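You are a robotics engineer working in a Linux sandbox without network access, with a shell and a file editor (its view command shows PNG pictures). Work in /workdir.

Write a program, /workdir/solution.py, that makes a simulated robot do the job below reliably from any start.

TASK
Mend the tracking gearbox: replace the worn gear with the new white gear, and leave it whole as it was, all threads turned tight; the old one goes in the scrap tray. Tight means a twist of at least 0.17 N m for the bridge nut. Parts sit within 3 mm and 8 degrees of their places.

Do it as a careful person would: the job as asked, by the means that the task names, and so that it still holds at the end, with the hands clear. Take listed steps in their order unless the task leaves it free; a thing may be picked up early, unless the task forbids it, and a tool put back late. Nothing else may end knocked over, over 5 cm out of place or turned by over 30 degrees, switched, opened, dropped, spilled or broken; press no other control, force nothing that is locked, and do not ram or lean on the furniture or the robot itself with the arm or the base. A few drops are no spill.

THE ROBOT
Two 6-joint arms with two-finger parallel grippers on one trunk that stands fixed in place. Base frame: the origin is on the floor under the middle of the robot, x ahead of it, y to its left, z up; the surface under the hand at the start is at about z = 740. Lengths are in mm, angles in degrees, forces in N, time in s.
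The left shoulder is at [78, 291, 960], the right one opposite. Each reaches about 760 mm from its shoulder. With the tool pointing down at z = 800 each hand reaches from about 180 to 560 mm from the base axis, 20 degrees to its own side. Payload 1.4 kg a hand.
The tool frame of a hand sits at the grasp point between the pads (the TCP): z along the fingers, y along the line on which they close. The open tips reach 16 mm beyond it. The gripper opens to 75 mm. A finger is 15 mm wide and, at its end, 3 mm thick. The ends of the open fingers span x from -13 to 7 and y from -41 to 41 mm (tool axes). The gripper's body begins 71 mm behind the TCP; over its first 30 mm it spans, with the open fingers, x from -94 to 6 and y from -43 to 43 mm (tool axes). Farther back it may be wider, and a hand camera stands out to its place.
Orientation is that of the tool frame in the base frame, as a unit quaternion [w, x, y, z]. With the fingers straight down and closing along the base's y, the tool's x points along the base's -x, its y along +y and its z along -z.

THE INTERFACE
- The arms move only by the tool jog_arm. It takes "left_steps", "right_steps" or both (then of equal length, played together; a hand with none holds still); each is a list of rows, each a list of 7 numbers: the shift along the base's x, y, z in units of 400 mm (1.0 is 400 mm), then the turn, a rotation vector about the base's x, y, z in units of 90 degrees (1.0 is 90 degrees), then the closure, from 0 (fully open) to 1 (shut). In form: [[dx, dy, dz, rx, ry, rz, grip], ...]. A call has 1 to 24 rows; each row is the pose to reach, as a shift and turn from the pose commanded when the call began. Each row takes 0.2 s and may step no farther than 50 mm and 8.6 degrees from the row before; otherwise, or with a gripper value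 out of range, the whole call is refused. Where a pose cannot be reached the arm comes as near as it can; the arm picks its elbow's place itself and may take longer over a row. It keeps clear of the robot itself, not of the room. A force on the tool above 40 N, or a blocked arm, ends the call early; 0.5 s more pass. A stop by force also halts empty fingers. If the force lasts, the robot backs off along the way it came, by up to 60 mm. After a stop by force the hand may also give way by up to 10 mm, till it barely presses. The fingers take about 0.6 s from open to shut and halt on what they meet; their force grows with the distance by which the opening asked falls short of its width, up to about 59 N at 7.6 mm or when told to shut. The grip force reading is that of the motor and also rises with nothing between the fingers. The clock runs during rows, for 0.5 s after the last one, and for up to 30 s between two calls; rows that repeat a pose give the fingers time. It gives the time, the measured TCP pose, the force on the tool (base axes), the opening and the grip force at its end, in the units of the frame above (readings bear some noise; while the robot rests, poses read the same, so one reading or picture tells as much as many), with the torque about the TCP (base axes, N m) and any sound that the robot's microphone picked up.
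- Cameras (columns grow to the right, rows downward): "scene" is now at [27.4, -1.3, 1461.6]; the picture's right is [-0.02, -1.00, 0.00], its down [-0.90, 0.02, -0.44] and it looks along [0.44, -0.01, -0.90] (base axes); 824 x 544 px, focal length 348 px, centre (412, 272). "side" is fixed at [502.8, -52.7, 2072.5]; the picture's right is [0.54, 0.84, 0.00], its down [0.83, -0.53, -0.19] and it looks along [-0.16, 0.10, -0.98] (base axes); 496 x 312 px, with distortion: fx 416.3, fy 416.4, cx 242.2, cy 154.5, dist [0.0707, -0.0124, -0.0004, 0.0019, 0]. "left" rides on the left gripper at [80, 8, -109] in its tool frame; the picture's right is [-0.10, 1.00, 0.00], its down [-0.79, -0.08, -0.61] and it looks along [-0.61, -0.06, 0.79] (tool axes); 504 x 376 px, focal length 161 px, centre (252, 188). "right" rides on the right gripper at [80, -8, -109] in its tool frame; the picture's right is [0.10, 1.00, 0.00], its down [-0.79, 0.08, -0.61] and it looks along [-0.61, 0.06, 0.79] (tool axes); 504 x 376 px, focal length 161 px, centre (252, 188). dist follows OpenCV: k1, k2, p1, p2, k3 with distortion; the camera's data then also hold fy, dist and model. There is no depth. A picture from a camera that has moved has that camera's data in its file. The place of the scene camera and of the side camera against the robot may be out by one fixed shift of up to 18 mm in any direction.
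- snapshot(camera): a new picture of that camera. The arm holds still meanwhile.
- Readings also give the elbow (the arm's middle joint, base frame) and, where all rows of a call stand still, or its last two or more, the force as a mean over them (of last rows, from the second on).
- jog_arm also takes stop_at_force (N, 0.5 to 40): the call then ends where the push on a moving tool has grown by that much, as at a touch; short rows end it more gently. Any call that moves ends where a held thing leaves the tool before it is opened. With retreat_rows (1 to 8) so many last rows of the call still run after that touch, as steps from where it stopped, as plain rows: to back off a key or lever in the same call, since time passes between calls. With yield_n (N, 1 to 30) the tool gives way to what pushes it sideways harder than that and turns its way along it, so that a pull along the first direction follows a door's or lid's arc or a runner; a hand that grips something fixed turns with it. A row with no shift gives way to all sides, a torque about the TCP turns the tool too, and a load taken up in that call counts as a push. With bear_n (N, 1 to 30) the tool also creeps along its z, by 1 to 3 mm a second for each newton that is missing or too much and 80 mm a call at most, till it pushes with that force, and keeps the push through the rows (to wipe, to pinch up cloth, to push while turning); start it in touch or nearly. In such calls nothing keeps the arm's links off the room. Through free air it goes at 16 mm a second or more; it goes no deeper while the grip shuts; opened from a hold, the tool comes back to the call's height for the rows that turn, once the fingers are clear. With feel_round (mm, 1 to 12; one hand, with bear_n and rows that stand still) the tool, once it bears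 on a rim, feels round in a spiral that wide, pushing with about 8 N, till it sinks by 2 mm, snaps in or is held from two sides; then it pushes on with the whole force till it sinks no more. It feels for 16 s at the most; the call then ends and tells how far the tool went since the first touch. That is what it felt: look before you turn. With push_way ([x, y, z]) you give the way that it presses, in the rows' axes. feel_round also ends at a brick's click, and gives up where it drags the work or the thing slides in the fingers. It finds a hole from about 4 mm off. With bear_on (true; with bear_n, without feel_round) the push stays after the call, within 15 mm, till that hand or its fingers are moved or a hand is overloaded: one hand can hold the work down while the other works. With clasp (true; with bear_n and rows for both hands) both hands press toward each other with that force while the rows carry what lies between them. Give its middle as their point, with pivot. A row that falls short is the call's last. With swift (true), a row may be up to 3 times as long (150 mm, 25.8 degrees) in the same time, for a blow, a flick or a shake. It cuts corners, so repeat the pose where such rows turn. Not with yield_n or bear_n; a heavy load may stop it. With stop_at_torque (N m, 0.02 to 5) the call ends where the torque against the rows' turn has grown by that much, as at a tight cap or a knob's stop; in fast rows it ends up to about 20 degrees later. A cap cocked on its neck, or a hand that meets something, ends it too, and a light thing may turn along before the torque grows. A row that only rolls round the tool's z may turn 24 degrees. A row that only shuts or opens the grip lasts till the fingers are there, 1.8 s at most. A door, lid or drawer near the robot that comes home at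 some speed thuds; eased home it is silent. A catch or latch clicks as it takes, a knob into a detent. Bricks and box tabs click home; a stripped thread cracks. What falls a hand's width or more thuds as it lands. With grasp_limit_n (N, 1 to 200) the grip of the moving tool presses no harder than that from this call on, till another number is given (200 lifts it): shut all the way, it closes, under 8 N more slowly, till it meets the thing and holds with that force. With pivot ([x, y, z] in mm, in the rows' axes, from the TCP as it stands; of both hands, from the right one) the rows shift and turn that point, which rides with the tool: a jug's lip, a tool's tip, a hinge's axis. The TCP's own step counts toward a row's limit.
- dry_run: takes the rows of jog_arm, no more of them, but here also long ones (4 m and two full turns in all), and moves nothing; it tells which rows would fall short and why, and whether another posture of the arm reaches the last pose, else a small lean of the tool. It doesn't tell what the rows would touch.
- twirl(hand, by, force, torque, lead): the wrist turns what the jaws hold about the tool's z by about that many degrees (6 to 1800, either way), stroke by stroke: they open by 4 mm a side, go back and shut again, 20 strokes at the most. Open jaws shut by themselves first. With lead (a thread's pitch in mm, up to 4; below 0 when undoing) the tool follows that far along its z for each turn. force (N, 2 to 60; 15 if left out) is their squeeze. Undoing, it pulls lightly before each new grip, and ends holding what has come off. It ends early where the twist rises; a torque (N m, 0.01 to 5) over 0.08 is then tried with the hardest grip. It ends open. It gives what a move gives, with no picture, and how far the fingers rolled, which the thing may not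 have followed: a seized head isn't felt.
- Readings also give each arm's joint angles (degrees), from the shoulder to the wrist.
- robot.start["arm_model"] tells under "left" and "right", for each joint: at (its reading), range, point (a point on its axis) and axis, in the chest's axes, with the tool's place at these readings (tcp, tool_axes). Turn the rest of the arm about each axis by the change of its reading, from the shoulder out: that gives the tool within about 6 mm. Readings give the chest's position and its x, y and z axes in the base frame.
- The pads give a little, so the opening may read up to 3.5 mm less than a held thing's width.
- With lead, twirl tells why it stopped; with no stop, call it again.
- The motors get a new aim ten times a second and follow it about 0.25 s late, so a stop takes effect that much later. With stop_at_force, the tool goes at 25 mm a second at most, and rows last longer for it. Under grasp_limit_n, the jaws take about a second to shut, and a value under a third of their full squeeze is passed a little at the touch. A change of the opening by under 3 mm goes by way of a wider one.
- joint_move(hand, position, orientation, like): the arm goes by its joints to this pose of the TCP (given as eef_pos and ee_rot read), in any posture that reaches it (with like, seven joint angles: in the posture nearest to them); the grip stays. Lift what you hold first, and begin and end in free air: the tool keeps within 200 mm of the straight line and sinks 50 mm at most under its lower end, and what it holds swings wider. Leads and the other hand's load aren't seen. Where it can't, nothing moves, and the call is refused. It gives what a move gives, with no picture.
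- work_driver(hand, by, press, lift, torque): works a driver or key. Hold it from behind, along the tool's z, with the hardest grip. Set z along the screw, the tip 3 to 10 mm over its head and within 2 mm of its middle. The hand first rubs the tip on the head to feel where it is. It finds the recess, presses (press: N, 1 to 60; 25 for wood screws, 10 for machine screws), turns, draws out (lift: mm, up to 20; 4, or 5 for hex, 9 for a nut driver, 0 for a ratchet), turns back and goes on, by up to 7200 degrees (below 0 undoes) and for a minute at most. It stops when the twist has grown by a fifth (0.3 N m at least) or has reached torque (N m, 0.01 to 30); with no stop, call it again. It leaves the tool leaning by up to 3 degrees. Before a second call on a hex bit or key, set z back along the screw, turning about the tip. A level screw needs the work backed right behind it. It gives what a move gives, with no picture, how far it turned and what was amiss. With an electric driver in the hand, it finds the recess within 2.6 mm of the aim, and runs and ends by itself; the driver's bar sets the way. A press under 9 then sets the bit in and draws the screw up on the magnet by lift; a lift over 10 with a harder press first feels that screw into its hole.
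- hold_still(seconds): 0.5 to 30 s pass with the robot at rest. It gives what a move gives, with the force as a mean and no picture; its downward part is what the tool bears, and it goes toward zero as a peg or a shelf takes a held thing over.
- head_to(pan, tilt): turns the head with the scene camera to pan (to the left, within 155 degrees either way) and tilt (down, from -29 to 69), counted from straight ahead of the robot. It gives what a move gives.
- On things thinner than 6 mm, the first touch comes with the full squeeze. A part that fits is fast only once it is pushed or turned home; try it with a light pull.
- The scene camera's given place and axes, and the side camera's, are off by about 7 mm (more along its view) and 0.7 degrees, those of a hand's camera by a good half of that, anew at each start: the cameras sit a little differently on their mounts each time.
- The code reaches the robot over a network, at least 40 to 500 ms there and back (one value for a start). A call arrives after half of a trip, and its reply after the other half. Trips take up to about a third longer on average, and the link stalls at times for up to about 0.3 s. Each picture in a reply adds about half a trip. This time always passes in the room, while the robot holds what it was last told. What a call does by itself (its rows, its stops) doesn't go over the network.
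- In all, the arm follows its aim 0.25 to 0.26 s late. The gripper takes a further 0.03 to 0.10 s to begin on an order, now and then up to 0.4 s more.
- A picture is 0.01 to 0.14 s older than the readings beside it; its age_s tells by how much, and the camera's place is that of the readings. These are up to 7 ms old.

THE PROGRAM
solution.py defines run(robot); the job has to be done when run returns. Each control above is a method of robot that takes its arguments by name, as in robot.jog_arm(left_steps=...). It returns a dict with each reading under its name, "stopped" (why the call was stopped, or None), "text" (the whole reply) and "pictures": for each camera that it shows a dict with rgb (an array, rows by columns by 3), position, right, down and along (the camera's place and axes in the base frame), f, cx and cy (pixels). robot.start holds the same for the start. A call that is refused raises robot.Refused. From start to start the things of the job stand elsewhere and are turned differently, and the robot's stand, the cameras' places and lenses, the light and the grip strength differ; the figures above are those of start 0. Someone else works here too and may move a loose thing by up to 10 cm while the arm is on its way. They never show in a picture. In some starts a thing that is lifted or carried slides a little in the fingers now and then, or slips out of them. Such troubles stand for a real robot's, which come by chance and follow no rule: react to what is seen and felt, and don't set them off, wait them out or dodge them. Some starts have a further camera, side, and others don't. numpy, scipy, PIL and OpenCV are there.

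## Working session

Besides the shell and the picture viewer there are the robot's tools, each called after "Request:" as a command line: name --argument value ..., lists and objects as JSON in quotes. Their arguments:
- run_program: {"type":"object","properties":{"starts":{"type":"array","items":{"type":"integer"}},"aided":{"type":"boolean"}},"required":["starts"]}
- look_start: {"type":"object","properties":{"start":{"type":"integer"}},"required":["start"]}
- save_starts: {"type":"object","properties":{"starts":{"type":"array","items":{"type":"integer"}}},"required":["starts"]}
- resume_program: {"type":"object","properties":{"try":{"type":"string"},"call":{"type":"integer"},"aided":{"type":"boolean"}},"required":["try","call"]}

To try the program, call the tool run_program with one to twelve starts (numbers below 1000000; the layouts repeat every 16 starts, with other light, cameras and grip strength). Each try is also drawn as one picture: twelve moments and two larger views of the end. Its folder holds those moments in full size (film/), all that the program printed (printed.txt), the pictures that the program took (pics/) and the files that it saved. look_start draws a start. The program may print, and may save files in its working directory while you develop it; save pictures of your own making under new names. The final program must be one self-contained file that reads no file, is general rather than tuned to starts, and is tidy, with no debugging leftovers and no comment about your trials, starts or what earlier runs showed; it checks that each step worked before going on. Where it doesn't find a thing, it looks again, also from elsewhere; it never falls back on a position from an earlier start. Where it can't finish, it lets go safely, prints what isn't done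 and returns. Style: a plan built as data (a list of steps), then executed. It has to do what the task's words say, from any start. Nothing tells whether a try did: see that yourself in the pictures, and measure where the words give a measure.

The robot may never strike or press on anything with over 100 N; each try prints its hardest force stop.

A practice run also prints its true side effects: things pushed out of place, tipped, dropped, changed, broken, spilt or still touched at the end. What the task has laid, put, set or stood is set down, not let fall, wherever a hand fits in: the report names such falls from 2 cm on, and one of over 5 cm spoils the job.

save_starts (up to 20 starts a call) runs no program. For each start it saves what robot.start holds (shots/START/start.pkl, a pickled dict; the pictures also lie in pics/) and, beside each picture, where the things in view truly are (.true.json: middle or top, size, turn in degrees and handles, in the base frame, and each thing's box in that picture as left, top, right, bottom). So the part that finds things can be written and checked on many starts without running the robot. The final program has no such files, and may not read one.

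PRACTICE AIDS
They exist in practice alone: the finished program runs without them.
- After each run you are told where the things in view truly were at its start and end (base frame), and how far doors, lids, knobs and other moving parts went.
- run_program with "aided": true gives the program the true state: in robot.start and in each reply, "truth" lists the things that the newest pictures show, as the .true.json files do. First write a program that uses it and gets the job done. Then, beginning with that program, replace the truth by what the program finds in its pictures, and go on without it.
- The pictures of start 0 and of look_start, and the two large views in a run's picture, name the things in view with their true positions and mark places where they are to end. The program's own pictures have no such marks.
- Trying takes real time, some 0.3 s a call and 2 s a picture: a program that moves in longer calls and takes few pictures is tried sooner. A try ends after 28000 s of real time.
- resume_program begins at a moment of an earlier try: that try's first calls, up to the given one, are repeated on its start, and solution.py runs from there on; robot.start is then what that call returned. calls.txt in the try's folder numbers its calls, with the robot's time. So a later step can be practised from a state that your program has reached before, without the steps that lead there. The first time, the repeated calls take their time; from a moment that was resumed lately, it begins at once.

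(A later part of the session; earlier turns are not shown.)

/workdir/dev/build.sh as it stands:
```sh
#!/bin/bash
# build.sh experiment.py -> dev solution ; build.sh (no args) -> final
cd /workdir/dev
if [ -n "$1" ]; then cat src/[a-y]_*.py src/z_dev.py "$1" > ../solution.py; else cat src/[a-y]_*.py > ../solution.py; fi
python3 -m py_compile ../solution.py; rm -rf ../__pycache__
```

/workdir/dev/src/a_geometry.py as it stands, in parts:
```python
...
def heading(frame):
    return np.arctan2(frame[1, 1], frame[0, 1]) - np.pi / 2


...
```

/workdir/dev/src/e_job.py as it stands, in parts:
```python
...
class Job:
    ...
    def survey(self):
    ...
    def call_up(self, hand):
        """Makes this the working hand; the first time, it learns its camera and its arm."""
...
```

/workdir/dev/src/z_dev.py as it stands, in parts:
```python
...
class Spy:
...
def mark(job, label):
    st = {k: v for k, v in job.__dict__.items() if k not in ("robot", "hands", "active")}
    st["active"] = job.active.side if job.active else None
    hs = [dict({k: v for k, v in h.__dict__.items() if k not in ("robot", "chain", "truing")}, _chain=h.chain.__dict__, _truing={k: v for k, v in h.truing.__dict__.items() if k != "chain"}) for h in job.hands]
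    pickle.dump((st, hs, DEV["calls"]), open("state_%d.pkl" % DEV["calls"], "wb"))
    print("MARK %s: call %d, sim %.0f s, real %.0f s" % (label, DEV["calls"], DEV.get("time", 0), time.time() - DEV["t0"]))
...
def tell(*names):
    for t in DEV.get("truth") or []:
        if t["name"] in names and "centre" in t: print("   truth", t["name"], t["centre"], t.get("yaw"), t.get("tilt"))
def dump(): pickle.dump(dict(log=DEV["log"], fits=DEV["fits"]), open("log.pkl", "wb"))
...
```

```bash
cd /workdir/dev/src && cat c_vision.py
```

```text
# ---------------------------------------------------------------- pictures

def shade(rgb):
    """Two colour ratios and a weak brightness term, all logarithmic, so shadows count for little."""
    log = np.log(np.asarray(rgb, np.float32) + 12)
    red, green, blue = log[..., 0], log[..., 1], log[..., 2]
    return np.stack([red - green, blue - green, 0.12 * red + 0.24 * green + 0.04 * blue], -1)


COLOUR_NAMES = list(COLOURS)
SHADES = shade([COLOURS[name] for name in COLOUR_NAMES])


def likeness(shades, colour):
    """From 0 to 1, how well each shade fits a named colour."""
    return np.exp(-8 * np.sum((shades - SHADES[COLOUR_NAMES.index(colour)]) ** 2, -1))


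# frame: the fitted pose in the camera's frame; information: how firmly the edges
# fix it, about centre; matched: edge points that were found; share: their part of all.
Fit = namedtuple("Fit", "frame centre information matched share")


class View:
    """One picture. A body is a pair (pose in the camera's frame, solids)."""

    def __init__(self, picture):
        self.image = np.asarray(picture["rgb"], np.float32)
        self.shades = shade(self.image)
        woody = (np.abs(self.shades[..., 0] - 0.25) < 0.22) & (self.shades[..., 1] < -0.15)
        if woody.mean() > 0.05:
            self.shades += np.float32([0.19, -0.34, 1.92]) - np.median(self.shades[woody], 0)
        self.focal = picture["f"]
        self.middle = np.array([picture["cx"], picture["cy"]]) - 0.5
        axes = np.array([picture["right"], picture["down"], picture["along"]], float).T
        self.given = pose(turn(turn_of(axes)), picture["position"])
        self.free = np.ones(self.image.shape[:2], np.float32)

    def project(self, points):
        return self.focal * points[..., :2] / np.maximum(points[..., 2:], 1.0) + self.middle

    def rays(self, pixels):
        return np.concatenate([(pixels - self.middle) / self.focal, np.ones(pixels.shape[:-1] + (1,))], -1)

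    @staticmethod
    def sample(image, pixels, how=cv2.INTER_CUBIC):
        pixels = pixels.astype(np.float32)
        return cv2.remap(image, pixels[..., 0], pixels[..., 1], how, borderMode=cv2.BORDER_CONSTANT)

    def is_free(self, pixels):
        return self.sample(self.free, pixels[None], cv2.INTER_LINEAR)[0] > 0.99

    def hide(self, hulls, frame):
        """Leaves out what lies behind these convex pieces."""
        hidden = np.zeros(self.free.shape, np.uint8)
        for hull in hulls:
            pixels = np.clip(self.project(apply(frame, hull)), -4000, 4000)
            cv2.fillConvexPoly(hidden, cv2.convexHull(np.round(pixels).astype(np.int32)), 1)
        self.free[cv2.dilate(hidden, np.ones((5, 5), np.uint8)) > 0] = 0

    def cast(self, bodies, pixels):
        """Depth and colour number of the nearest solid at each pixel; the ground is wood."""
        rays = self.rays(pixels)
        depth, colour = np.full(len(rays), np.inf), np.zeros(len(rays), int)
        for frame, solids in bodies:
            back = inverse(frame)
            local = rays @ back[:3, :3].T
            for solid in solids:
                met = ray_depth(solid, back[:3, 3], local)
                nearer = met < depth
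                depth[nearer], colour[nearer] = met[nearer], COLOUR_NAMES.index(solid.colour)
        return depth, colour

    def from_above(self, camera, centre, span, cell):
        """The shades on a level square round the centre, what of it is in view, and its points."""
        steps = np.arange(-span, span + cell / 2, cell)
        points = centre + np.stack(np.meshgrid(steps, steps, [0.0], indexing="ij"), -1)[:, :, 0]
        pixels = self.project(apply(inverse(camera), points))
        return self.sample(self.shades, pixels, cv2.INTER_LINEAR), self.sample(self.free, pixels, cv2.INTER_LINEAR), points

    def normals(self, frame, edges):
        """Where edge points fall in the picture, and the outward direction there."""
        points = edges[:, :3]
        pixels = self.project(apply(frame, points))
        along = self.project(apply(frame, points + 0.05 * edges[:, 3:6])) - pixels
        outward = self.project(apply(frame, points + 0.05 * edges[:, 6:9])) - pixels
        normal = np.c_[along[:, 1], -along[:, 0]] / (np.linalg.norm(along, axis=1)[:, None] + 1e-12)
        return pixels, normal * np.sign(np.sum(normal * outward, 1))[:, None]

    def measure(self, pixels, normal, contrast, reach):
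        """Finds, along each normal, the edge with the expected contrast; gives places and weights."""
        steps = np.arange(-reach - 2, reach + 2.01, 0.25)
        lines = pixels[:, None] + steps[None, :, None] * normal[:, None]
        aside = np.c_[-normal[:, 1], normal[:, 0]][:, None]
        shades, colours = (sum(self.sample(image, lines + k * aside) for k in (-1, 0, 1)) / 3
                           for image in (self.shades, self.image))
        steps, rows = steps[6:-6], np.arange(len(pixels))
        strength = np.einsum("ijk,ik->ij", shades[:, :-12] - shades[:, 12:],
                             contrast / np.sum(contrast ** 2, 1)[:, None])
        best = np.argmax(np.minimum(strength, 1) * (1 - 0.3 * (steps / reach) ** 2) + 0.2 * strength, 1)
        jump = colours[rows, best] - colours[rows, best + 12]
        slope = np.maximum(np.einsum("ijk,ik->ij", colours[:, 4:-8] - colours[:, 8:-4], jump), 0) ** 2
        offset = steps[best]
        for _ in range(4):
            weight = slope * np.exp(-0.5 * ((steps - offset[:, None]) / 1.2) ** 2) + 1e-9
            offset = (weight * steps).sum(1) / weight.sum(1)
        weight = np.clip((strength[rows, best] - 0.15) / 0.3, 0, 1) * (np.abs(offset) < reach)
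        return pixels + offset[:, None] * normal, weight

    def visible_edges(self, frame, solids, others):
        """The body's edge points that should show, with their pixels, normals and contrasts."""
        eye = inverse(frame)[:3, 3]
        edges = np.vstack([outline(solid, eye) for solid in solids if solid.edges])
        pixels, normal = self.normals(frame, edges)
        depth = apply(frame, edges[:, :3])[:, 2]
        size = np.array(self.free.shape[::-1])
        keep = (depth > 20) & np.all((pixels > 6) & (pixels < size - 7), 1) & self.is_free(pixels)
        points, pixels, normal, depth = edges[keep, :3], pixels[keep], normal[keep], depth[keep]
        probes = np.vstack([pixels + k * normal for k in (-1.3, -0.15, 0.15, 1.5)])
        met, colour = (a.reshape(4, -1) for a in self.cast([(frame, solids)] + list(others), probes))
        contrast = SHADES[colour[1]] - SHADES[colour[2]]
        keep = (np.all(met[1:3] > depth - 3, 0) & (colour[0] == colour[1]) & (colour[2] == colour[3])
                & (np.linalg.norm(contrast, axis=1) > 0.15))
        return points[keep], pixels[keep], normal[keep], contrast[keep]

    def solve(self, frame, guess, centre, doubt, points, found, normal, weight, scale):
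        """The pose that brings the points onto their edges, held near the guess by its doubt (a covariance)."""
        stiffness = np.linalg.inv(doubt)
        for _ in range(5):
            seen = apply(frame, points)
            miss = np.sum(normal * (self.project(seen) - found), 1)
            slope = np.c_[normal, -np.sum(normal * seen[:, :2], 1) / seen[:, 2]] * self.focal / seen[:, 2:]
            jacobian = np.c_[slope, np.cross(seen - centre, slope)]
            trust = weight / (1 + (miss / scale) ** 2)
            information = jacobian.T @ (jacobian * trust[:, None])
            motion = frame @ inverse(guess)
            strayed = np.r_[apply(motion, centre) - centre, turn_of(motion[:3, :3])]
            step = np.linalg.solve(information + stiffness, -jacobian.T @ (trust * miss) - stiffness @ strayed)
            frame = twist(step, centre) @ frame
        matched = int(np.sum((weight > 0.3) & (np.abs(miss) < 0.9)))
        return Fit(frame, centre, information, matched, matched / len(points))

    def fit(self, guess, solids, others, centre, doubt, reaches=(5, 3, 2.5), start=None):
        """Fits a body's edges to the picture."""
        fit = Fit(guess if start is None else start, centre, np.zeros((6, 6)), 0, 0.0)
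        for reach in reaches:
            points, pixels, normal, contrast = self.visible_edges(fit.frame, solids, others)
            if len(points) < 8:
                return fit._replace(matched=0, share=0.0)
            found, weight = self.measure(pixels, normal, contrast, reach)
            fit = self.solve(fit.frame, guess, centre, doubt, points, found, normal,
                             weight * self.is_free(found), 0.22 * reach)
        return fit

    def search(self, guess, solids, span=50, angles=(-6, -3, 0, 3, 6), scales=(0.93, 1, 1.07)):
        """A rough pose for a body that may lie up to span pixels from the guess, by its colours."""
        height, width = self.free.shape
        pixels = np.stack(np.meshgrid(np.arange(0, width, 2), np.arange(0, height, 2)), -1) + 0.5
        shape, pad = pixels.shape[:2], span // 2
        depth, colour = (a.reshape(shape) for a in self.cast([(guess, solids)], pixels.reshape(-1, 2)))
        rows, columns = np.nonzero(np.isfinite(depth))
        if len(rows) < 10:
            return guess
        near = cv2.dilate(np.isfinite(depth).astype(np.float32), np.ones((9, 9), np.uint8))
        shades, free = (cv2.resize(a, shape[::-1], interpolation=cv2.INTER_AREA) for a in (self.shades, self.free))
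        maps = {c: np.pad((likeness(shades, COLOUR_NAMES[c]) - 0.3) * free, pad) for c in np.unique(colour[near > 0])}
        best, motion = -np.inf, None
        for angle in angles:
            for scale in scales:
                warp, score = cv2.getRotationMatrix2D((columns.mean(), rows.mean()), angle, scale), 0
                for c, like in maps.items():
                    patch = cv2.warpAffine((colour == c) * near, warp, shape[::-1])
                    score = score + cv2.matchTemplate(like, patch, cv2.TM_CCORR) / np.sqrt(patch.sum() + 20) / scale
                _, top, _, place = cv2.minMaxLoc(score)
                if top > best:
                    best, motion = top, warp + np.c_[np.zeros((2, 2)), np.array(place) - pad]
        some = np.linspace(0, len(rows) - 1, 200).astype(int)
        rows, columns = rows[some], columns[some]
        points = self.rays(pixels[rows, columns]) * depth[rows, columns][:, None]
        target = 2 * np.c_[columns, rows, np.ones(len(rows))] @ motion.T + 0.5

        def misses(step):
            return np.r_[(self.project(apply(twist(step), points)) - target).ravel() / 30, step[:3] / 10, step[3:] / 0.06]
        return twist(least_squares(misses, np.zeros(6)).x) @ guess


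def spread(mm, degrees):
    """A pose's covariance from its scatter in place and in turn (one number or three each)."""
    return np.diag(np.r_[np.broadcast_to(mm, 3), np.radians(np.broadcast_to(degrees, 3))] ** 2)


def turned(covariance, rotation):
    both = np.kron(np.eye(2), rotation)
    return both @ covariance @ both.T


def find_mount(views, gaps, nominal):
    """Where the camera sits on its hand, from the fingers' edges in some of its pictures."""
    guess = inverse(nominal)
    edges = [finger_edges(gap) for gap in gaps]
    shifts = np.stack(np.meshgrid(*[np.arange(-12.0, 12.1)] * 3), -1).reshape(-1, 3)
    score = -3e-4 * len(views) * np.sum(shifts ** 2, 1)
    for view, edge in zip(views, edges):
        normal = view.normals(guess, edge)[1]
        pixels = view.project(apply(guess, edge[:, :3])[None] + shifts[:, None])
        light = cv2.GaussianBlur(view.shades[..., 2], (0, 0), 0.8)
        step = view.sample(light, pixels + 1.8 * normal) - view.sample(light, pixels - 1.8 * normal)
        score += np.clip(step / 0.3, -0.3, 1).mean(1)
    frame = shift(*shifts[score.argmax()]) @ guess
    for reach in (3, 2.5, 2.5):
        columns = []
        for view, edge in zip(views, edges):
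            pixels, normal = view.normals(frame, edge)
            found, weight = view.measure(pixels, normal, np.tile([-0.1, 0.15, -0.35], (len(edge), 1)), reach)
            columns.append((edge[:, :3], found, normal, weight))
        fit = views[0].solve(frame, guess, np.zeros(3), spread(4, 0.25),
                             *(np.concatenate(column) for column in zip(*columns)), 0.5)
        frame = fit.frame
    return inverse(frame), fit.share


def peaks(score, count, apart):
    """The cells of the highest peaks of a map, at least so many cells apart."""
    score, found = score.copy(), []
    for _ in range(count):
        _, top, _, (column, row) = cv2.minMaxLoc(score)
        found.append((top, (row, column)))
        cv2.circle(score, (column, row), int(apart), -1e9, -1)
    return found


def find_gearbox(view, solids, table):
    """The gearbox's pose from the scene camera, starting from its blue and orange gears; or None."""
    shades, free, points = view.from_above(view.given, np.array([420.0, 0, table + 60]), 420, 2)
    blue, orange = (cv2.blur(likeness(shades, colour) * free, (13, 13)) for colour in ("blue", "orange"))
    cool = ((shades[..., 1] > -0.12) & (shades[..., 0] < 0.12) & (shades[..., 2] < 2.0) & (free > 0.9))
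    best = None
    for _, cell in peaks(blue * cv2.dilate(orange, np.ones((45, 45), np.uint8)), 3, 30):
        offsets = points[..., :2] - points[cell][:2]
        distance = np.linalg.norm(offsets, axis=-1)
        cloud = offsets[cool & (distance < 135)]
        if len(cloud) < 100:
            continue
        along = np.linalg.eigh(np.cov(cloud.T))[1][:, 1]
        along *= -np.sign(np.sum((orange * (distance < 70))[..., None] * offsets, (0, 1)) @ along)
        guess = pose(turn(UP * np.arctan2(-along[0], along[1])), (*points[cell][:2], table + 9)) @ shift(y=-SHAFTS[1])
        guess = inverse(view.given) @ guess
        start = view.search(guess, solids, 30, (-12, -8, -4, 0, 4, 8, 12), (1,))
        fit = view.fit(guess, solids, [], guess[:3, 3], turned(spread(25, (0.7, 0.7, 15)), guess[:3, :3]),
                       (5, 4, 3, 2.5, 2), start)
        if fit.share > 0.55 and (best is None or fit.matched > best.matched):
            best = fit
    return best
```

```bash
cd /workdir/dev/src && cat d_hand.py
```

```text
# ---------------------------------------------------------------- arms

class Chain:
    """The kinematics of one arm, as its motors read them."""
    JOINTS = [0, 1, 3, 4, 5, 6]

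    def __init__(self, start, side):
        model, chest = start["arm_model"][side], np.array(start["chest position"])
        self.zero = np.radians(model["at"])[self.JOINTS]
        self.low, self.high = np.radians(model["range"])[self.JOINTS].T
        self.points = np.array(model["point"])[self.JOINTS] + chest
        self.axes = np.array(model["axis"])[self.JOINTS]
        self.axes /= np.linalg.norm(self.axes, axis=1)[:, None]
        self.tool = pose(turn(turn_of(np.array(model["tool_axes"]).T)), np.array(model["tcp"]) + chest)

    def forward(self, joints):
        """The tool's pose, its Jacobian and a point on each joint's axis."""
        frame, points, axes = np.eye(4), [], []
        for point, axis, angle in zip(self.points, self.axes, joints - self.zero):
            points.append(frame[:3, :3] @ point + frame[:3, 3])
            axes.append(frame[:3, :3] @ axis)
            rotation = turn(axis * angle)
            frame = frame @ pose(rotation, point - rotation @ point)
        frame, points, axes = frame @ self.tool, np.array(points), np.array(axes)
        return frame, np.vstack([np.cross(axes, frame[:3, 3] - points).T, axes.T]), points

    def backward(self, target, joints=None):
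        """Joint angles that reach the target, or None; without a start, those with the elbow up."""
        if joints is None:
            wrist = apply(target, (-44, 0, -166)) - self.points[0]
            bearing = np.arctan2(wrist[1], wrist[0])
            roll = (heading(target) - bearing + np.pi) % (2 * np.pi) - np.pi
            joints = np.array([bearing * self.axes[0, 2], 0.6, 1.4, 0.9, np.pi / 2, -roll * self.axes[0, 2]])
        weights = np.repeat([1.0, 200.0], 3)
        for _ in range(25):
            frame, jacobian, _ = self.forward(joints)
            miss = weights * np.r_[target[:3, 3] - frame[:3, 3],
                                   cv2.Rodrigues(target[:3, :3] @ frame[:3, :3].T)[0].ravel()]
            if np.linalg.norm(miss) < 0.02:
                return joints
            jacobian = jacobian * weights[:, None]
            step = np.linalg.solve(jacobian.T @ jacobian + 4 * np.eye(6), jacobian.T @ miss)
            joints = np.clip(joints + step / max(1, np.abs(step).max() / 0.4), self.low, self.high)
        return None

    def room(self, joints):
        """How far the joints are from their ends, and the elbow from stretching, in degrees."""
        return np.degrees(min((joints - self.low).min(), (self.high - joints).min(), joints[2] - np.radians(25)))


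class Truing:
    """Learns from pictures how far the tool truly lies from where the motors read it.

    A Kalman filter over the weights of a linear model: joint offsets, sag, play,
    fixed shifts and turns, and a last term that holds only near the present pose.
    """
    LINKS = ((1.3, 1, 2), (1.0, 2, 3), (0.45, 3, 4), (1.1, 5, 6))  # kg, midway between two points

    def __init__(self, chain):
        self.chain = chain
        self.weights = np.zeros(self.terms(chain.zero, np.zeros(6))[1].shape[1])
        self.doubt = np.eye(len(self.weights))

    def terms(self, joints, play):
        frame, jacobian, points = self.chain.forward(joints)
        ends = np.vstack([points, frame[:3, 3]])
        load = np.zeros(6)
        for mass, first, second in self.LINKS:
            lever = (ends[first] + ends[second]) / 2 - points
            load[:first + 1] -= 0.00981 * mass * np.sum(jacobian[3:].T * np.cross(lever, UP), 1)[:first + 1]
        per_degree = np.radians(jacobian)
        return frame, np.hstack([
            per_degree * 1.2,
            per_degree * load * (0, 0.05, 0.1, 0.5, 1.0, 0),
            per_degree * play * (0.15, 0.04, 0.04, 0.08, 0.1, 0.1),
            per_degree * np.sin(joints) * 0.4,
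            per_degree * np.cos(joints) * 0.4,
            np.sqrt(spread(12, 2.5)),
            carry(frame[:3, 3] - (420, 0, 800))[:, 3:] * np.radians(0.6),
            np.kron(np.eye(2), frame[:3, :3]) @ np.sqrt(spread(1, 1)),
            np.sqrt(spread(0.4, 0.15))])

    def pose(self, joints, play):
        frame, terms = self.terms(joints, play)
        return moved(frame, terms @ self.weights)

    def covariance(self, joints, play):
        terms = self.terms(joints, play)[1]
        return terms @ self.doubt @ terms.T

    def wander(self, angle):
        """Forgets the local term as the joints move on."""
        keep = np.ones(len(self.weights))
        keep[-6:] = np.exp(-angle / np.radians(8))
        self.weights *= keep
        self.doubt = self.doubt * np.outer(keep, keep) + np.diag(1 - keep ** 2)

    def learn(self, joints, play, seen, noise):
        frame, terms = self.terms(joints, play)
        gain = self.doubt @ terms.T @ np.linalg.inv(terms @ self.doubt @ terms.T + noise)
        self.weights += gain @ (difference(seen, frame) - terms @ self.weights)
        self.doubt -= gain @ terms @ self.doubt


class Hand:
    """One arm with its gripper and camera. Its poses are true ones, in the gearbox's world."""
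    FRICTION = np.radians([0.18, 0.58, 0.40, 0.18, 0.25, 0.26])  # how far each joint trails its command
    STIFFNESS = np.array([80, 80, 80, 30, 10, 10]) * 1000.0      # N mm per radian
    OPEN = 75.0

    def __init__(self, robot, side):
        self.robot, self.side = robot, side
        self.sign = 1 if side == "left" else -1
        self.chain = Chain(robot.start, side)
        self.truing = Truing(self.chain)
        axes = np.array([[-0.0976 * self.sign, -0.7875, -0.6087], [0.9952, -0.0770 * self.sign, -0.0598 * self.sign],
                         [0, -0.6117, 0.7911]])
        self.mount = pose(turn(turn_of(axes)), (80, 8 * self.sign, -109.3))
        self.play = np.zeros(6)
        self.closure = 0.0
        self.joints = self.chain.zero
        self.note(robot.start)
        self.command = self.chain.forward(self.joints)[0]

    def note(self, reply):
        """Takes in the readings; the position, being read more finely, refines the joint angles."""
        self.reply = reply
        joints = np.radians(reply[self.side + "_joint angles"])[Chain.JOINTS]
        frame, jacobian, _ = self.chain.forward(joints)
        reach = jacobian[:3]
        miss = np.array(reply[self.side + "_eef_pos"]) - frame[:3, 3]
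        joints = joints + reach.T @ np.linalg.solve(reach @ reach.T + 1e4 * np.eye(3), miss)
        self.truing.wander(np.abs(joints - self.joints).max())
        self.joints = joints
        self.gap = reply[self.side + "_finger_gap"]

    @property
    def tool(self):
        return self.truing.pose(self.joints, self.play)

    def joints_for(self, target, start=None):
        """The readings at which the tool truly has the target's pose, or None."""
        joints, error = start, difference(self.tool, self.chain.forward(self.joints)[0])
        for _ in range(2):
            joints = self.chain.backward(moved(target, -error), joints)
            if joints is None:
                return None
            play = np.where(np.abs(joints - self.joints) > np.radians(0.2), np.sign(joints - self.joints), self.play)
            error = self.truing.terms(joints, play)[1] @ self.truing.weights
        return self.chain.backward(moved(target, -error), joints)

    def send(self, commands, **options):
        """Plays commanded joint angles, one row each; tells whether all of them ran."""
        frames = [self.chain.forward(np.clip(c, self.chain.low + 0.01, self.chain.high - 0.01))[0] for c in commands]
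        first = difference(frames[0], self.command)
        count = int(max(np.linalg.norm(first[:3]) / 45, np.linalg.norm(first[3:]) / np.radians(8.4))) + 1
        frames = [moved(self.command, first * k / count) for k in range(1, count)] + frames
        for k in range(0, len(frames), 24):
            rows = [[*(difference(frame, self.command) / np.repeat([400, np.pi / 2], 3)), self.closure]
                    for frame in frames[k:k + 24]]
            reply = self.robot.jog_arm(**{self.side + "_steps": rows}, **options)
            self.note(reply)
            self.command = frames[k:k + 24][-1]
            if reply["stopped"] or "out of reach" in reply["text"]:
                self.command = self.chain.forward(self.joints)[0]
                return False
        return True

    def follow(self, path, push=(0, 0, 0), **options):
        """Takes the joints along a path, leading each by its friction and by the give of a push (N)."""
        anchor, lead, commands = self.joints, np.zeros(6), []
        for joints in path:
            moving = np.abs(joints - anchor) > np.radians(0.06)
            lead = np.where(moving, np.sign(joints - anchor), lead)
            anchor = np.where(moving, joints, anchor)
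            give = self.chain.forward(joints)[1][:3].T @ push / self.STIFFNESS
            commands.append(joints + lead * self.FRICTION + give)
        self.play = np.where(lead != 0, lead, self.play)
        return self.send(commands, **options)

    def line(self, target, step=30.0, start=None):
        """A joint path on which the tool goes straight to the target, step mm a row."""
        joints = self.joints if start is None else start
        goal = self.joints_for(target, joints)
        if goal is None:
            raise Trouble(f"the {self.side} hand cannot reach that far")
        here = self.chain.forward(joints)[0]
        way = difference(self.chain.forward(goal)[0], here)
        count = int(max(np.linalg.norm(way[:3]) / step, np.linalg.norm(way[3:]) / np.radians(7))) + 1
        path = []
        for k in range(1, count + 1):
            joints = self.chain.backward(moved(here, way * k / count), joints)
            if joints is None:
                raise Trouble(f"the {self.side} hand cannot go straight there")
            path.append(joints)
        return path

    def sweep(self, start, goal):
        """A path that is straight in the joints, and so always within reach."""
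        count = 1
        while True:
            path = [start + (goal - start) * k / count for k in range(count + 1)]
            frames = [self.chain.forward(joints)[0] for joints in path]
            steps = np.array([difference(b, a) for a, b in zip(frames, frames[1:])])
            over = max(np.linalg.norm(steps[:, :3], axis=1).max() / 36,
                       np.linalg.norm(steps[:, 3:], axis=1).max() / np.radians(7.4))
            if over <= 1:
                return path[1:]
            count = int(count * over) + 1

    def glide(self, target, step=30.0, **options):
        return self.follow(self.line(target, step), **options)

    def travel(self, target, height):
        """Goes up to the height, over and down to the target."""
        above = shift(z=max(0, height - target[2, 3])) @ target
        goal = self.joints_for(above)
        if goal is None:
            raise Trouble(f"the {self.side} hand cannot reach that far")
        rise = height - self.tool[2, 3]
        path = self.line(shift(z=rise) @ self.tool) if rise > 3 else []
        path += self.sweep(path[-1] if path else self.joints, goal)
        if above[2, 3] > target[2, 3]:
            path += self.line(target, 20, goal)
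        if not self.follow(path):
            raise Trouble(f"the {self.side} hand was stopped on its way: {self.reply['stopped']}")

    def fingers(self, gap, force=200):
        """Opens or shuts the fingers while the arm keeps its command."""
        self.closure = float(np.clip(1 - gap / self.OPEN, 0, 1))
        self.note(self.robot.jog_arm(**{self.side + "_steps": [[0] * 6 + [self.closure]]}, grasp_limit_n=force))

    def picture(self):
        view = View(self.robot.snapshot(camera=self.side)["pictures"][self.side])
        view.hide(hand_hulls(self.gap), inverse(self.mount))
        return view
```

```bash
cd /workdir/dev/src && cat e_job.py z_dev.py; cat ../lib.py ../mont.py
```

```text
# ---------------------------------------------------------------- the job

Grip = namedtuple("Grip", "hand yaw lean")


def grip_pose(place, kind, yaw, lean):
    """The tool's pose for holding a part that stands at the place; yaw and lean in degrees."""
    upright = level(place)
    rotation = place[:3, :3] @ upright[:3, :3].T @ pointing_down(yaw, lean)
    tips = apply(place, (0, 0, kind.tips + 6 * abs(np.sin(np.radians(lean)))))
    return pose(rotation, tips - rotation @ (1, 0, TIP))


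class Job:
    """What is known of the things, and the skills that move them."""

    def __init__(self, robot):
        self.robot = robot
        self.hands = [Hand(robot, side) for side in ("left", "right")]
        self.table = 740.0
        self.gearbox = None
        self.places = {}      # poses of the things that no hand holds
        self.seated = {"left nut", "right nut", "plate", "orange gear", "blue gear", "worn gear"}
        self.held = None      # (name, its pose in the tool's frame)
        self.active = None    # the hand that is out over the board
        self.trued = set()

    # ---- what is where

    def seat(self, name):
        return self.gearbox @ shift(*KINDS[name].seat)

    def assembly(self, without=()):
        """The chassis with the parts that sit on it; only those that cannot shift lend their edges."""
        solids = CHASSIS + RESTS
        for name in sorted(self.seated - set(without)):
            part = offset_solids(KINDS[name].solids, KINDS[name].seat)
            solids = solids + [s._replace(edges=None) if "gear" in name else s for s in part]
        return solids

    def loose(self, without=()):
        return [(place, KINDS[name].solids) for name, place in self.places.items()
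                if name not in self.seated and name not in without]

    def obstacles(self, without=()):
        return [(self.gearbox, self.assembly(without))] + self.loose(without)

    @property
    def safe_height(self):
        return self.gearbox[2, 3] + STUD_TOP + 50

    # ---- looking

    def look(self, hand, without=()):
        """Takes a hand picture and trues the arm on the gearbox in it; gives the view."""
        view = hand.picture()
        self.true_up(hand, view, without)
        return view

    def true_up(self, hand, view, without=(), wide=False):
        camera = hand.tool @ hand.mount
        back = inverse(camera)
        others = [(back @ place, solids) for place, solids in self.loose() + [
            (self.places[name], KINDS[name].solids) for name in without if name in self.seated]]
        if self.held:
            others.append((inverse(hand.mount) @ self.held[1], KINDS[self.held[0]].solids))
        guess, solids, centre = back @ self.gearbox, self.assembly(without), inverse(hand.mount)[:3, 3]
        doubt = turned(4 * hand.truing.covariance(hand.joints, hand.play) + spread(1.5, 0.5), back[:3, :3])
        start = view.search(guess, solids) if wide else None
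        fit = view.fit(guess, solids, others, centre, doubt, (8, 6, 4, 3, 2.5) if wide else (5, 3, 2.5), start)
        if fit.matched < 60 or fit.share < 0.5:
            return False
        seen = self.gearbox @ inverse(fit.frame) @ inverse(hand.mount)
        noise = np.linalg.inv(fit.information / 1.2 ** 2 + np.linalg.inv(spread(100, 30)))
        hand.truing.learn(hand.joints, hand.play, seen, turned(noise, camera[:3, :3]) + spread(0.1, 0.05))
        return True

    def rest(self, hand):
        """Brings a hand back beside the board."""
        height = self.safe_height if self.gearbox is not None else hand.tool[2, 3]
        hand.travel(pose(pointing_down(0, 10), (240, 305 * hand.sign, self.table + 240)), height)
        if self.active is hand:
            self.active = None

    def survey(self):
        for hand in self.hands:
            self.rest(hand)
        view = View(self.robot.snapshot(camera="scene")["pictures"]["scene"])
        fit = find_gearbox(view, self.assembly(), self.table)
        if fit is None:
            raise Trouble("the gearbox was not found")
        self.gearbox = level(view.given @ fit.frame)
        for name in self.seated:
            self.places[name] = self.seat(name)

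    def call_up(self, hand):
        """Makes this the working hand; the first time, it learns its camera and its arm."""
        if self.active not in (None, hand):
            self.rest(self.active)
        self.active = hand
        if hand.side in self.trued:
            return
        views = []
        for along, ahead, yaw, lean in ((50, -10, -10, 12), (40, -30, -55, 25), (80, -20, 25, 20)):
            place = apply(self.gearbox, (ahead, along * hand.sign, 150))
            shoulder = hand.chain.points[0]
            while True:
                target = pose(pointing_down(yaw * hand.sign, lean), place)
                joints = hand.joints_for(target)
                if joints is not None and hand.chain.room(joints) > 8:
                    break
                place[:2] += 0.04 * (shoulder[:2] - place[:2])
            hand.travel(target, place[2])
            view = hand.picture()
            if not views:
                hand.mount = find_mount([view], [hand.gap], hand.mount)[0]
            views.append(view)
            print(self.true_up(hand, view, wide=True), difference(hand.tool, hand.chain.forward(hand.joints)[0]))
        self.trued.add(hand.side)

    def settle(self, hand, target, within=0.8, tries=4):
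        """Nudges the tool till it is near enough to the target, sideways."""
        for _ in range(tries):
            miss = difference(target, hand.tool)
            if np.linalg.norm(miss[:2]) < within and abs(miss[2]) < 1.5 * within:
                break
            hand.follow([hand.joints_for(target, hand.joints)])
        return difference(target, hand.tool)


# ---------------------------------------------------------------- dev harness
import pickle, time, os
np.set_printoptions(precision=2, suppress=True, linewidth=170)
DEV = {"calls": 0, "log": [], "fits": [], "t0": time.time()}
class Spy:
    def __init__(s, robot): s._r = robot; s.start = robot.start; s.Refused = robot.Refused
    def __getattr__(s, name):
        f = getattr(s._r, name)
        def call(**kw):
            r = f(**kw); DEV["calls"] += 1; DEV["log"].append((DEV["calls"], name, kw, r))
            if "time" in r: DEV["time"] = r["time"]
            if r.get("stopped"): print("   STOPPED", r["stopped"])
            for k in r:
                if "sound" in k or "heard" in k or "reach" in k: print("   NOTE", k, r[k])
            if name == "snapshot": DEV["pic"] = DEV["calls"]; DEV["truth"] = r.get("truth")
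            return r
        return call
_fit = View.fit
def _spy_fit(s, guess, solids, others, centre, doubt, *a, **k):
    f = _fit(s, guess, solids, others, centre, doubt, *a, **k)
    DEV["fits"].append(dict(pic=DEV.get("pic"), guess=guess, solids=[tuple(x) for x in solids], others=[(T, [tuple(x) for x in S]) for T, S in others], frame=f.frame, centre=centre, doubt=doubt, matched=f.matched, share=f.share, free=np.packbits(s.free > .5)))
    return f
View.fit = _spy_fit
def mark(job, label):
    st = {k: v for k, v in job.__dict__.items() if k not in ("robot", "hands", "active")}
    st["active"] = job.active.side if job.active else None
    hs = [dict({k: v for k, v in h.__dict__.items() if k not in ("robot", "chain", "truing")}, _chain=h.chain.__dict__, _truing={k: v for k, v in h.truing.__dict__.items() if k != "chain"}) for h in job.hands]
    pickle.dump((st, hs, DEV["calls"]), open("state_%d.pkl" % DEV["calls"], "wb"))
    print("MARK %s: call %d, sim %.0f s, real %.0f s" % (label, DEV["calls"], DEV.get("time", 0), time.time() - DEV["t0"]))
def restore(robot, path):
    st, hs, DEV["calls"] = pickle.load(open(path, "rb"))
    job = Job.__new__(Job); job.__dict__.update(st); job.robot = robot; job.hands = []
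    for d in hs:
        h = Hand.__new__(Hand); h.chain = Chain.__new__(Chain); h.chain.__dict__.update(d.pop("_chain")); h.truing = Truing.__new__(Truing); h.truing.__dict__.update(d.pop("_truing")); h.truing.chain = h.chain
        h.__dict__.update(d); h.robot = robot; job.hands.append(h)
    job.active = {h.side: h for h in job.hands}.get(st["active"])
    return job
def tell(*names):
    for t in DEV.get("truth") or []:
        if t["name"] in names and "centre" in t: print("   truth", t["name"], t["centre"], t.get("yaw"), t.get("tilt"))
def dump(): pickle.dump(dict(log=DEV["log"], fits=DEV["fits"]), open("log.pkl", "wb"))
def deg(v): return np.r_[v[:3], np.degrees(v[3:])]
import glob,os,pickle,json,sys,time
_d=os.path.dirname(os.path.abspath(__file__))
exec(compile(''.join(open(f).read() for f in sorted(glob.glob(_d+'/src/[a-y]_*.py'))),'src','exec'))
from mont import mont,scat
np.set_printoptions(precision=2,suppress=True,linewidth=180)
def start(s): return pickle.load(open(f'/workdir/shots/{s}/start.pkl','rb'))
def truth(s):
    T={}
    for f in glob.glob(f'/workdir/shots/{s}/pics/*.true.json'):
        for t in json.load(open(f))['things']:
            if 'centre' in t: T[t['name']]=t
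    return T
import sys,pickle,numpy as np
from PIL import Image,ImageDraw
def pics(run):
    L=pickle.load(open(f'/workdir/runs/{run}/log.pkl','rb'))
    return [(c,r0,r['pictures'][c]) for k,c,r0,r in L if k=='snap']
def mont(ims,cols,out='/workdir/pics/z.png',scale=1,labels=None):
    ims=[Image.fromarray(i) if isinstance(i,np.ndarray) else i for i in ims]
    w=int(max(i.width for i in ims)*scale);h=int(max(i.height for i in ims)*scale)
    W=Image.new('RGB',(w*cols,h*((len(ims)+cols-1)//cols)))
    for k,i in enumerate(ims):
        i=i.resize((int(i.width*scale),int(i.height*scale)),Image.BICUBIC)
        ImageDraw.Draw(i).text((3,3),str(labels[k] if labels else k),fill=(255,255,0))
        W.paste(i,(w*(k%cols),h*(k//cols)))
    W.save(out)
def scat(series,cols,w=330,h=260,out='/workdir/pics/z.png'):
    ims=[]
    for name,x,y in series:
        im=Image.new('RGB',(w,h),'white');d=ImageDraw.Draw(im);x=np.array(x,float);y=np.array(y,float)
        X=30+(x-x.min())/(np.ptp(x)+1e-9)*(w-40);Y=h-20-(y-y.min())/(np.ptp(y)+1e-9)*(h-40)
        for a,b in zip(X,Y):d.ellipse([a-2,b-2,a+2,b+2],fill='blue')
        d.text((60,2),name,fill='red');d.text((0,14),'%.2f'%y.max(),fill='black');d.text((0,h-28),'%.2f'%y.min(),fill='black');d.text((30,h-12),'%.2f'%x.min(),fill='black');d.text((w-45,h-12),'%.2f'%x.max(),fill='black');d.rectangle([0,0,w-1,h-1],outline='gray');ims.append(im)
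    mont(ims,cols,out,labels=['']*len(ims))
```

View /workdir/start0/pics/000_scene.png

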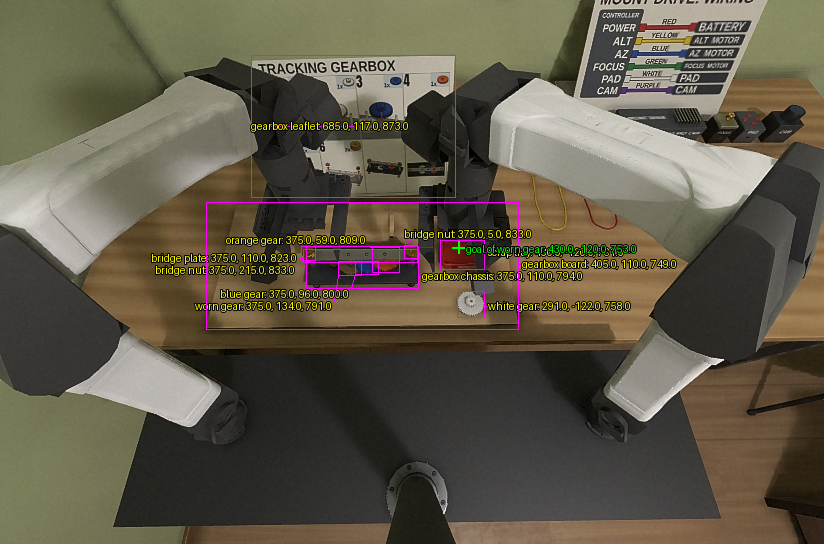

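```bash
cd /workdir && ls runs/005_start0 runs/005_start0/* | head -60; cat runs/005_start0/calls.txt | head -20; python3 -c "
import json,glob
for f in sorted(glob.glob('shots/0/pics/*scene*.true.json')):
    d=json.load(open(f))
    for t in d['things']: print(t)
"
```

```text
runs/005_start0/calls.txt
runs/005_start0/film.png
runs/005_start0/printed.txt
runs/005_start0/solution.py

runs/005_start0:
calls.txt
film
film.png
pics
printed.txt
solution.py

runs/005_start0/film:
00_0s.png
01_5s.png
02_12s.png
03_12s.png
04_19s.png
05_24s.png
06_29s.png
07_37s.png
08_44s.png
09_44s.png
10_51s.png
11_51s.png

runs/005_start0/pics:
000_left.json
000_left.png
000_right.json
000_right.png
000_scene.json
000_scene.png
000_side.json
000_side.png
1 2.0 s jog_arm
2 3.8 s jog_arm
3 5.4 s jog_arm
4 7.0 s jog_arm
5 8.7 s jog_arm
6 10.3 s jog_arm
7 11.9 s jog_arm
8 13.5 s jog_arm
9 16.1 s jog_arm
10 18.8 s jog_arm
11 21.4 s jog_arm
12 24.1 s jog_arm
13 26.7 s jog_arm
14 29.3 s jog_arm
15 32.9 s jog_arm
16 36.5 s jog_arm
17 40.1 s jog_arm
18 43.7 s jog_arm
19 47.4 s jog_arm
20 51.0 s jog_arm
{'name': 'white gear', 'centre': [291.0, -122.0, 758.0], 'size': [54.0, 54.0, 18.0], 'yaw': 78.0, 'tilt': 0, 'foot_top_z': [749.0, 767.0], 'box': [457, 291, 484, 317]}
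{'name': 'blue gear', 'centre': [375.0, 96.0, 800.0], 'size': [54.0, 54.0, 18.0], 'yaw': -86.0, 'tilt': 0, 'foot_top_z': [791.0, 809.0], 'box': [355, 261, 378, 274]}
{'name': 'orange gear', 'centre': [375.0, 59.0, 809.0], 'size': [54.0, 54.0, 18.0], 'yaw': -86.0, 'tilt': 0, 'foot_top_z': [800.0, 818.0], 'box': [372, 247, 399, 272]}
{'name': 'bridge plate', 'centre': [375.0, 110.0, 823.0], 'size': [236.0, 24.0, 6.0], 'yaw': -90.0, 'tilt': 0, 'foot_top_z': [820.0, 826.0], 'box': [303, 249, 417, 262]}
{'name': 'bridge nut', 'centre': [375.0, 215.0, 833.0], 'size': [25.0, 25.0, 15.0], 'yaw': -90.0, 'tilt': 0, 'foot_top_z': [826.0, 841.0], 'box': [301, 246, 315, 260]}
{'name': 'bridge nut', 'centre': [375.0, 5.0, 833.0], 'size': [25.0, 25.0, 15.0], 'yaw': -90.0, 'tilt': 0, 'foot_top_z': [826.0, 841.0], 'box': [404, 245, 417, 258]}
{'name': 'worn gear', 'centre': [375.0, 134.0, 791.0], 'size': [54.0, 54.0, 18.0], 'yaw': -86.0, 'tilt': 0, 'foot_top_z': [782.0, 800.0], 'box': [338, 261, 361, 275]}
{'name': 'scrap tray', 'top': [430.0, -120.0, 753.0], 'size': [104.0, 104.0], 'yaw': -90.0}
{'name': 'gearbox chassis', 'centre': [375.0, 110.0, 794.0], 'size': [240.0, 90.0, 90.0], 'yaw': -90.0, 'tilt': 0, 'foot_top_z': [749.0, 839.0], 'box': [306, 246, 418, 288]}
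{'name': 'gearbox board', 'centre': [405.0, 110.0, 749.0], 'size': [660.0, 320.0, 19.0], 'yaw': -90.0, 'tilt': 0, 'foot_top_z': [740.0, 759.0], 'box': [206, 202, 518, 329]}
{'name': 'scrap tray', 'centre': [430.0, -120.0, 761.0], 'size': [110.0, 110.0, 25.0], 'yaw': -90.0, 'tilt': 0, 'foot_top_z': [749.0, 774.0], 'box': [440, 240, 484, 269]}
{'name': 'gearbox leaflet', 'centre': [685.0, 117.0, 873.0], 'size': [420.0, 193.0, 265.0], 'yaw': -89.0, 'tilt': 0, 'foot_top_z': [740.0, 1005.0], 'box': [251, 55, 455, 197]}
```

```bash
cd /workdir/dev && mkdir -p exp && cat > exp/e1.py <<'EOF'
def run(robot):
    robot = Spy(robot)
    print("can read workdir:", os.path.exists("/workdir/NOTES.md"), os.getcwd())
    job = Job(robot)
    try:
        job.survey(); tell("gearbox chassis"); print("gearbox", job.gearbox[:3,3], np.degrees(heading(job.gearbox)))
        mark(job, "survey")
        for hand in job.hands[::-1]:
            job.call_up(hand)
            print("mount", hand.mount[:3,3])
            mark(job, "called")
    finally:
        dump()
EOF
./build.sh exp/e1.py
```

```text
(no output)
```

Request:
run_program --starts '[0,3,5]' --aided true

```text
start 0: the program ran to its end; ended at 31 s after 16 calls; force stops 0; side effects: none; picture: runs/007_start0/film.png
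truly, at the start (base frame, mm): white gear middle [291.0, -122.0, 758.0], turned 78.0 degrees; blue gear middle [375.0, 96.0, 800.0], turned -86.0 degrees; orange gear middle [375.0, 59.0, 809.0], turned -86.0 degrees; bridge plate middle [375.0, 110.0, 823.0], turned -90.0 degrees; bridge nut middle [375.0, 215.0, 833.0], turned -90.0 degrees; bridge nut middle [375.0, 5.0, 833.0], turned -90.0 degrees; worn gear middle [375.0, 134.0, 791.0], turned -86.0 degrees; scrap tray top [430.0, -120.0, 753.0], turned -90.0 degrees; gearbox chassis middle [375.0, 110.0, 794.0], turned -90.0 degrees; gearbox board middle [405.0, 110.0, 749.0], turned -90.0 degrees; scrap tray middle [430.0, -120.0, 761.0], turned -90.0 degrees; gearbox leaflet middle [685.0, 117.0, 873.0], turned -89.0 degrees
truly, at the end (base frame, mm): white gear middle [291.0, -122.0, 758.0], turned 78.0 degrees; blue gear middle [375.0, 96.0, 800.0], turned -86.0 degrees; orange gear middle [375.0, 59.0, 809.0], turned -86.0 degrees; bridge plate middle [375.0, 110.0, 823.0], turned -90.0 degrees; bridge nut middle [375.0, 215.0, 833.0], turned -90.0 degrees; bridge nut middle [375.0, 5.0, 833.0], turned -90.0 degrees; worn gear middle [375.0, 134.0, 791.0], turned -86.0 degrees; scrap tray top [430.0, -120.0, 753.0], turned -90.0 degrees; gearbox chassis middle [375.0, 110.0, 794.0], turned -90.0 degrees; gearbox board middle [405.0, 110.0, 749.0], turned -90.0 degrees; scrap tray middle [430.0, -120.0, 761.0], turned -90.0 degrees; gearbox leaflet middle [685.0, 117.0, 873.0], turned -89.0 degrees; yellow lead middle [563.0, -348.0, 743.0]; red lead middle [563.0, -473.0, 743.0]
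can read workdir: True /workdir/runs/007_start0
   truth gearbox chassis [375.0, 110.0, 794.0] -90.0 0
gearbox [376.81  99.55 753.86] -0.1883019233090068
MARK survey: call 3, sim 4 s, real 8 s
True [  3.27 -17.39   2.43  -0.01   0.02  -0.04]
True [  3.62 -19.95  -0.66  -0.01   0.02  -0.03]
True [  3.15 -16.16   1.68  -0.01   0.02  -0.03]
mount [  77.16   -7.38 -106.9 ]
MARK called: call 9, sim 17 s, real 29 s
True [  1.38 -11.23   4.98   0.    -0.04  -0.04]
True [  2.03 -12.78   6.16   0.01  -0.05  -0.04]
True [  0.09 -12.67   5.72   0.01  -0.03  -0.05]
mount [  79.36    8.81 -105.29]
MARK called: call 16, sim 30 s, real 55 s

start 3: the program ran to its end; ended at 31 s after 16 calls; force stops 0; side effects: none; picture: runs/007_start3/film.png
truly, at the start (base frame, mm): white gear middle [390.0, 133.0, 757.0], turned 74.0 degrees; blue gear middle [525.0, 97.0, 800.0], turned -86.0 degrees; orange gear middle [525.0, 59.0, 809.0], turned -86.0 degrees; bridge plate middle [525.0, 110.0, 823.0], turned -90.0 degrees; bridge nut middle [525.0, 215.0, 833.0], turned -90.0 degrees; bridge nut middle [525.0, 5.0, 833.0], turned -90.0 degrees; worn gear middle [525.0, 134.0, 791.0], turned -86.0 degrees; scrap tray top [478.0, -175.0, 753.0], turned -97.0 degrees; gearbox chassis middle [525.0, 110.0, 794.0], turned -90.0 degrees; scrap tray middle [478.0, -175.0, 761.0], turned -97.0 degrees; gearbox board middle [555.0, 110.0, 749.0], turned -90.0 degrees
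truly, at the end (base frame, mm): white gear middle [390.0, 133.0, 757.0], turned 74.0 degrees; blue gear middle [525.0, 97.0, 800.0], turned -86.0 degrees; orange gear middle [525.0, 59.0, 809.0], turned -86.0 degrees; bridge plate middle [525.0, 110.0, 823.0], turned -90.0 degrees; bridge nut middle [525.0, 215.0, 833.0], turned -90.0 degrees; bridge nut middle [525.0, 5.0, 833.0], turned -90.0 degrees; worn gear middle [525.0, 134.0, 791.0], turned -86.0 degrees; scrap tray top [478.0, -175.0, 753.0], turned -97.0 degrees; gearbox chassis middle [525.0, 110.0, 794.0], turned -90.0 degrees; gearbox board middle [555.0, 110.0, 749.0], turned -90.0 degrees; scrap tray middle [478.0, -175.0, 761.0], turned -97.0 degrees; gearbox leaflet middle [844.0, 126.0, 873.0], turned -86.0 degrees
can read workdir: True /workdir/runs/007_start3
   truth gearbox chassis [525.0, 110.0, 794.0] -90.0 0
gearbox [522.71 110.46 778.51] -0.4436343966969889
MARK survey: call 3, sim 5 s, real 9 s
True [-1.97  1.02 28.36 -0.02 -0.02  0.05]
True [-0.08  0.16 28.45 -0.03 -0.04  0.04]
True [-4.96  3.22 27.8  -0.03 -0.01  0.05]
mount [  84.44   -8.83 -110.61]
MARK called: call 9, sim 17 s, real 30 s
True [-4.98  7.53 25.83  0.01  0.05 -0.03]
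True [-3.65  8.4  21.91  0.02  0.05 -0.03]
True [-4.79  4.86 23.73  0.02  0.06 -0.03]
mount [  82.36    8.62 -109.71]
MARK called: call 16, sim 31 s, real 55 s

start 5: the program ran to its end; ended at 31 s after 16 calls; force stops 0; side effects: none; picture: runs/007_start5/film.png
truly, at the start (base frame, mm): white gear middle [470.0, -38.0, 758.0], turned -60.0 degrees; blue gear middle [375.0, -53.0, 800.0], turned -86.0 degrees; orange gear middle [375.0, -91.0, 809.0], turned -86.0 degrees; bridge plate middle [375.0, -40.0, 823.0], turned -90.0 degrees; bridge nut middle [375.0, 65.0, 833.0], turned -90.0 degrees; bridge nut middle [375.0, -145.0, 833.0], turned -90.0 degrees; worn gear middle [375.0, -16.0, 791.0], turned -86.0 degrees; scrap tray top [308.0, -295.0, 753.0], turned 87.0 degrees; gearbox chassis middle [375.0, -40.0, 794.0], turned -90.0 degrees; scrap tray middle [308.0, -295.0, 761.0], turned 87.0 degrees; gearbox board middle [405.0, -40.0, 749.0], turned -90.0 degrees; gearbox leaflet middle [695.0, -46.0, 873.0], turned -93.0 degrees
truly, at the end (base frame, mm): white gear middle [470.0, -38.0, 758.0], turned -60.0 degrees; blue gear middle [375.0, -53.0, 800.0], turned -86.0 degrees; orange gear middle [375.0, -91.0, 809.0], turned -86.0 degrees; bridge plate middle [375.0, -40.0, 823.0], turned -90.0 degrees; bridge nut middle [375.0, 65.0, 833.0], turned -90.0 degrees; bridge nut middle [375.0, -145.0, 833.0], turned -90.0 degrees; worn gear middle [375.0, -16.0, 791.0], turned -86.0 degrees; scrap tray top [308.0, -295.0, 753.0], turned 87.0 degrees; gearbox chassis middle [375.0, -40.0, 794.0], turned -90.0 degrees; gearbox board middle [405.0, -40.0, 749.0], turned -90.0 degrees; scrap tray middle [308.0, -295.0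, 761.0], turned 87.0 degrees; gearbox leaflet middle [695.0, -46.0, 873.0], turned -93.0 degrees; yellow lead middle [563.0, -498.0, 743.0]
can read workdir: True /workdir/runs/007_start5
   truth gearbox chassis [375.0, -40.0, 794.0] -90.0 0
gearbox [376.75 -43.96 763.99] -0.08327738553896451
MARK survey: call 3, sim 5 s, real 8 s
True [ 1.92 -6.59 13.26 -0.01 -0.01  0.02]
True [ 3.43 -7.25 12.55 -0.02 -0.01  0.02]
True [ 0.79 -4.98 13.76 -0.02 -0.01  0.03]
mount [  77.43  -10.11 -108.84]
MARK called: call 9, sim 17 s, real 23 s
True [ 5.22  6.96 10.88  0.05  0.03  0.05]
True [ 5.38 10.34  6.12  0.06  0.04  0.06]
True [ 6.42  6.34 10.13  0.05  0.02  0.05]
mount [  86.44    5.75 -115.58]
MARK called: call 16, sim 31 s, real 47 s
```

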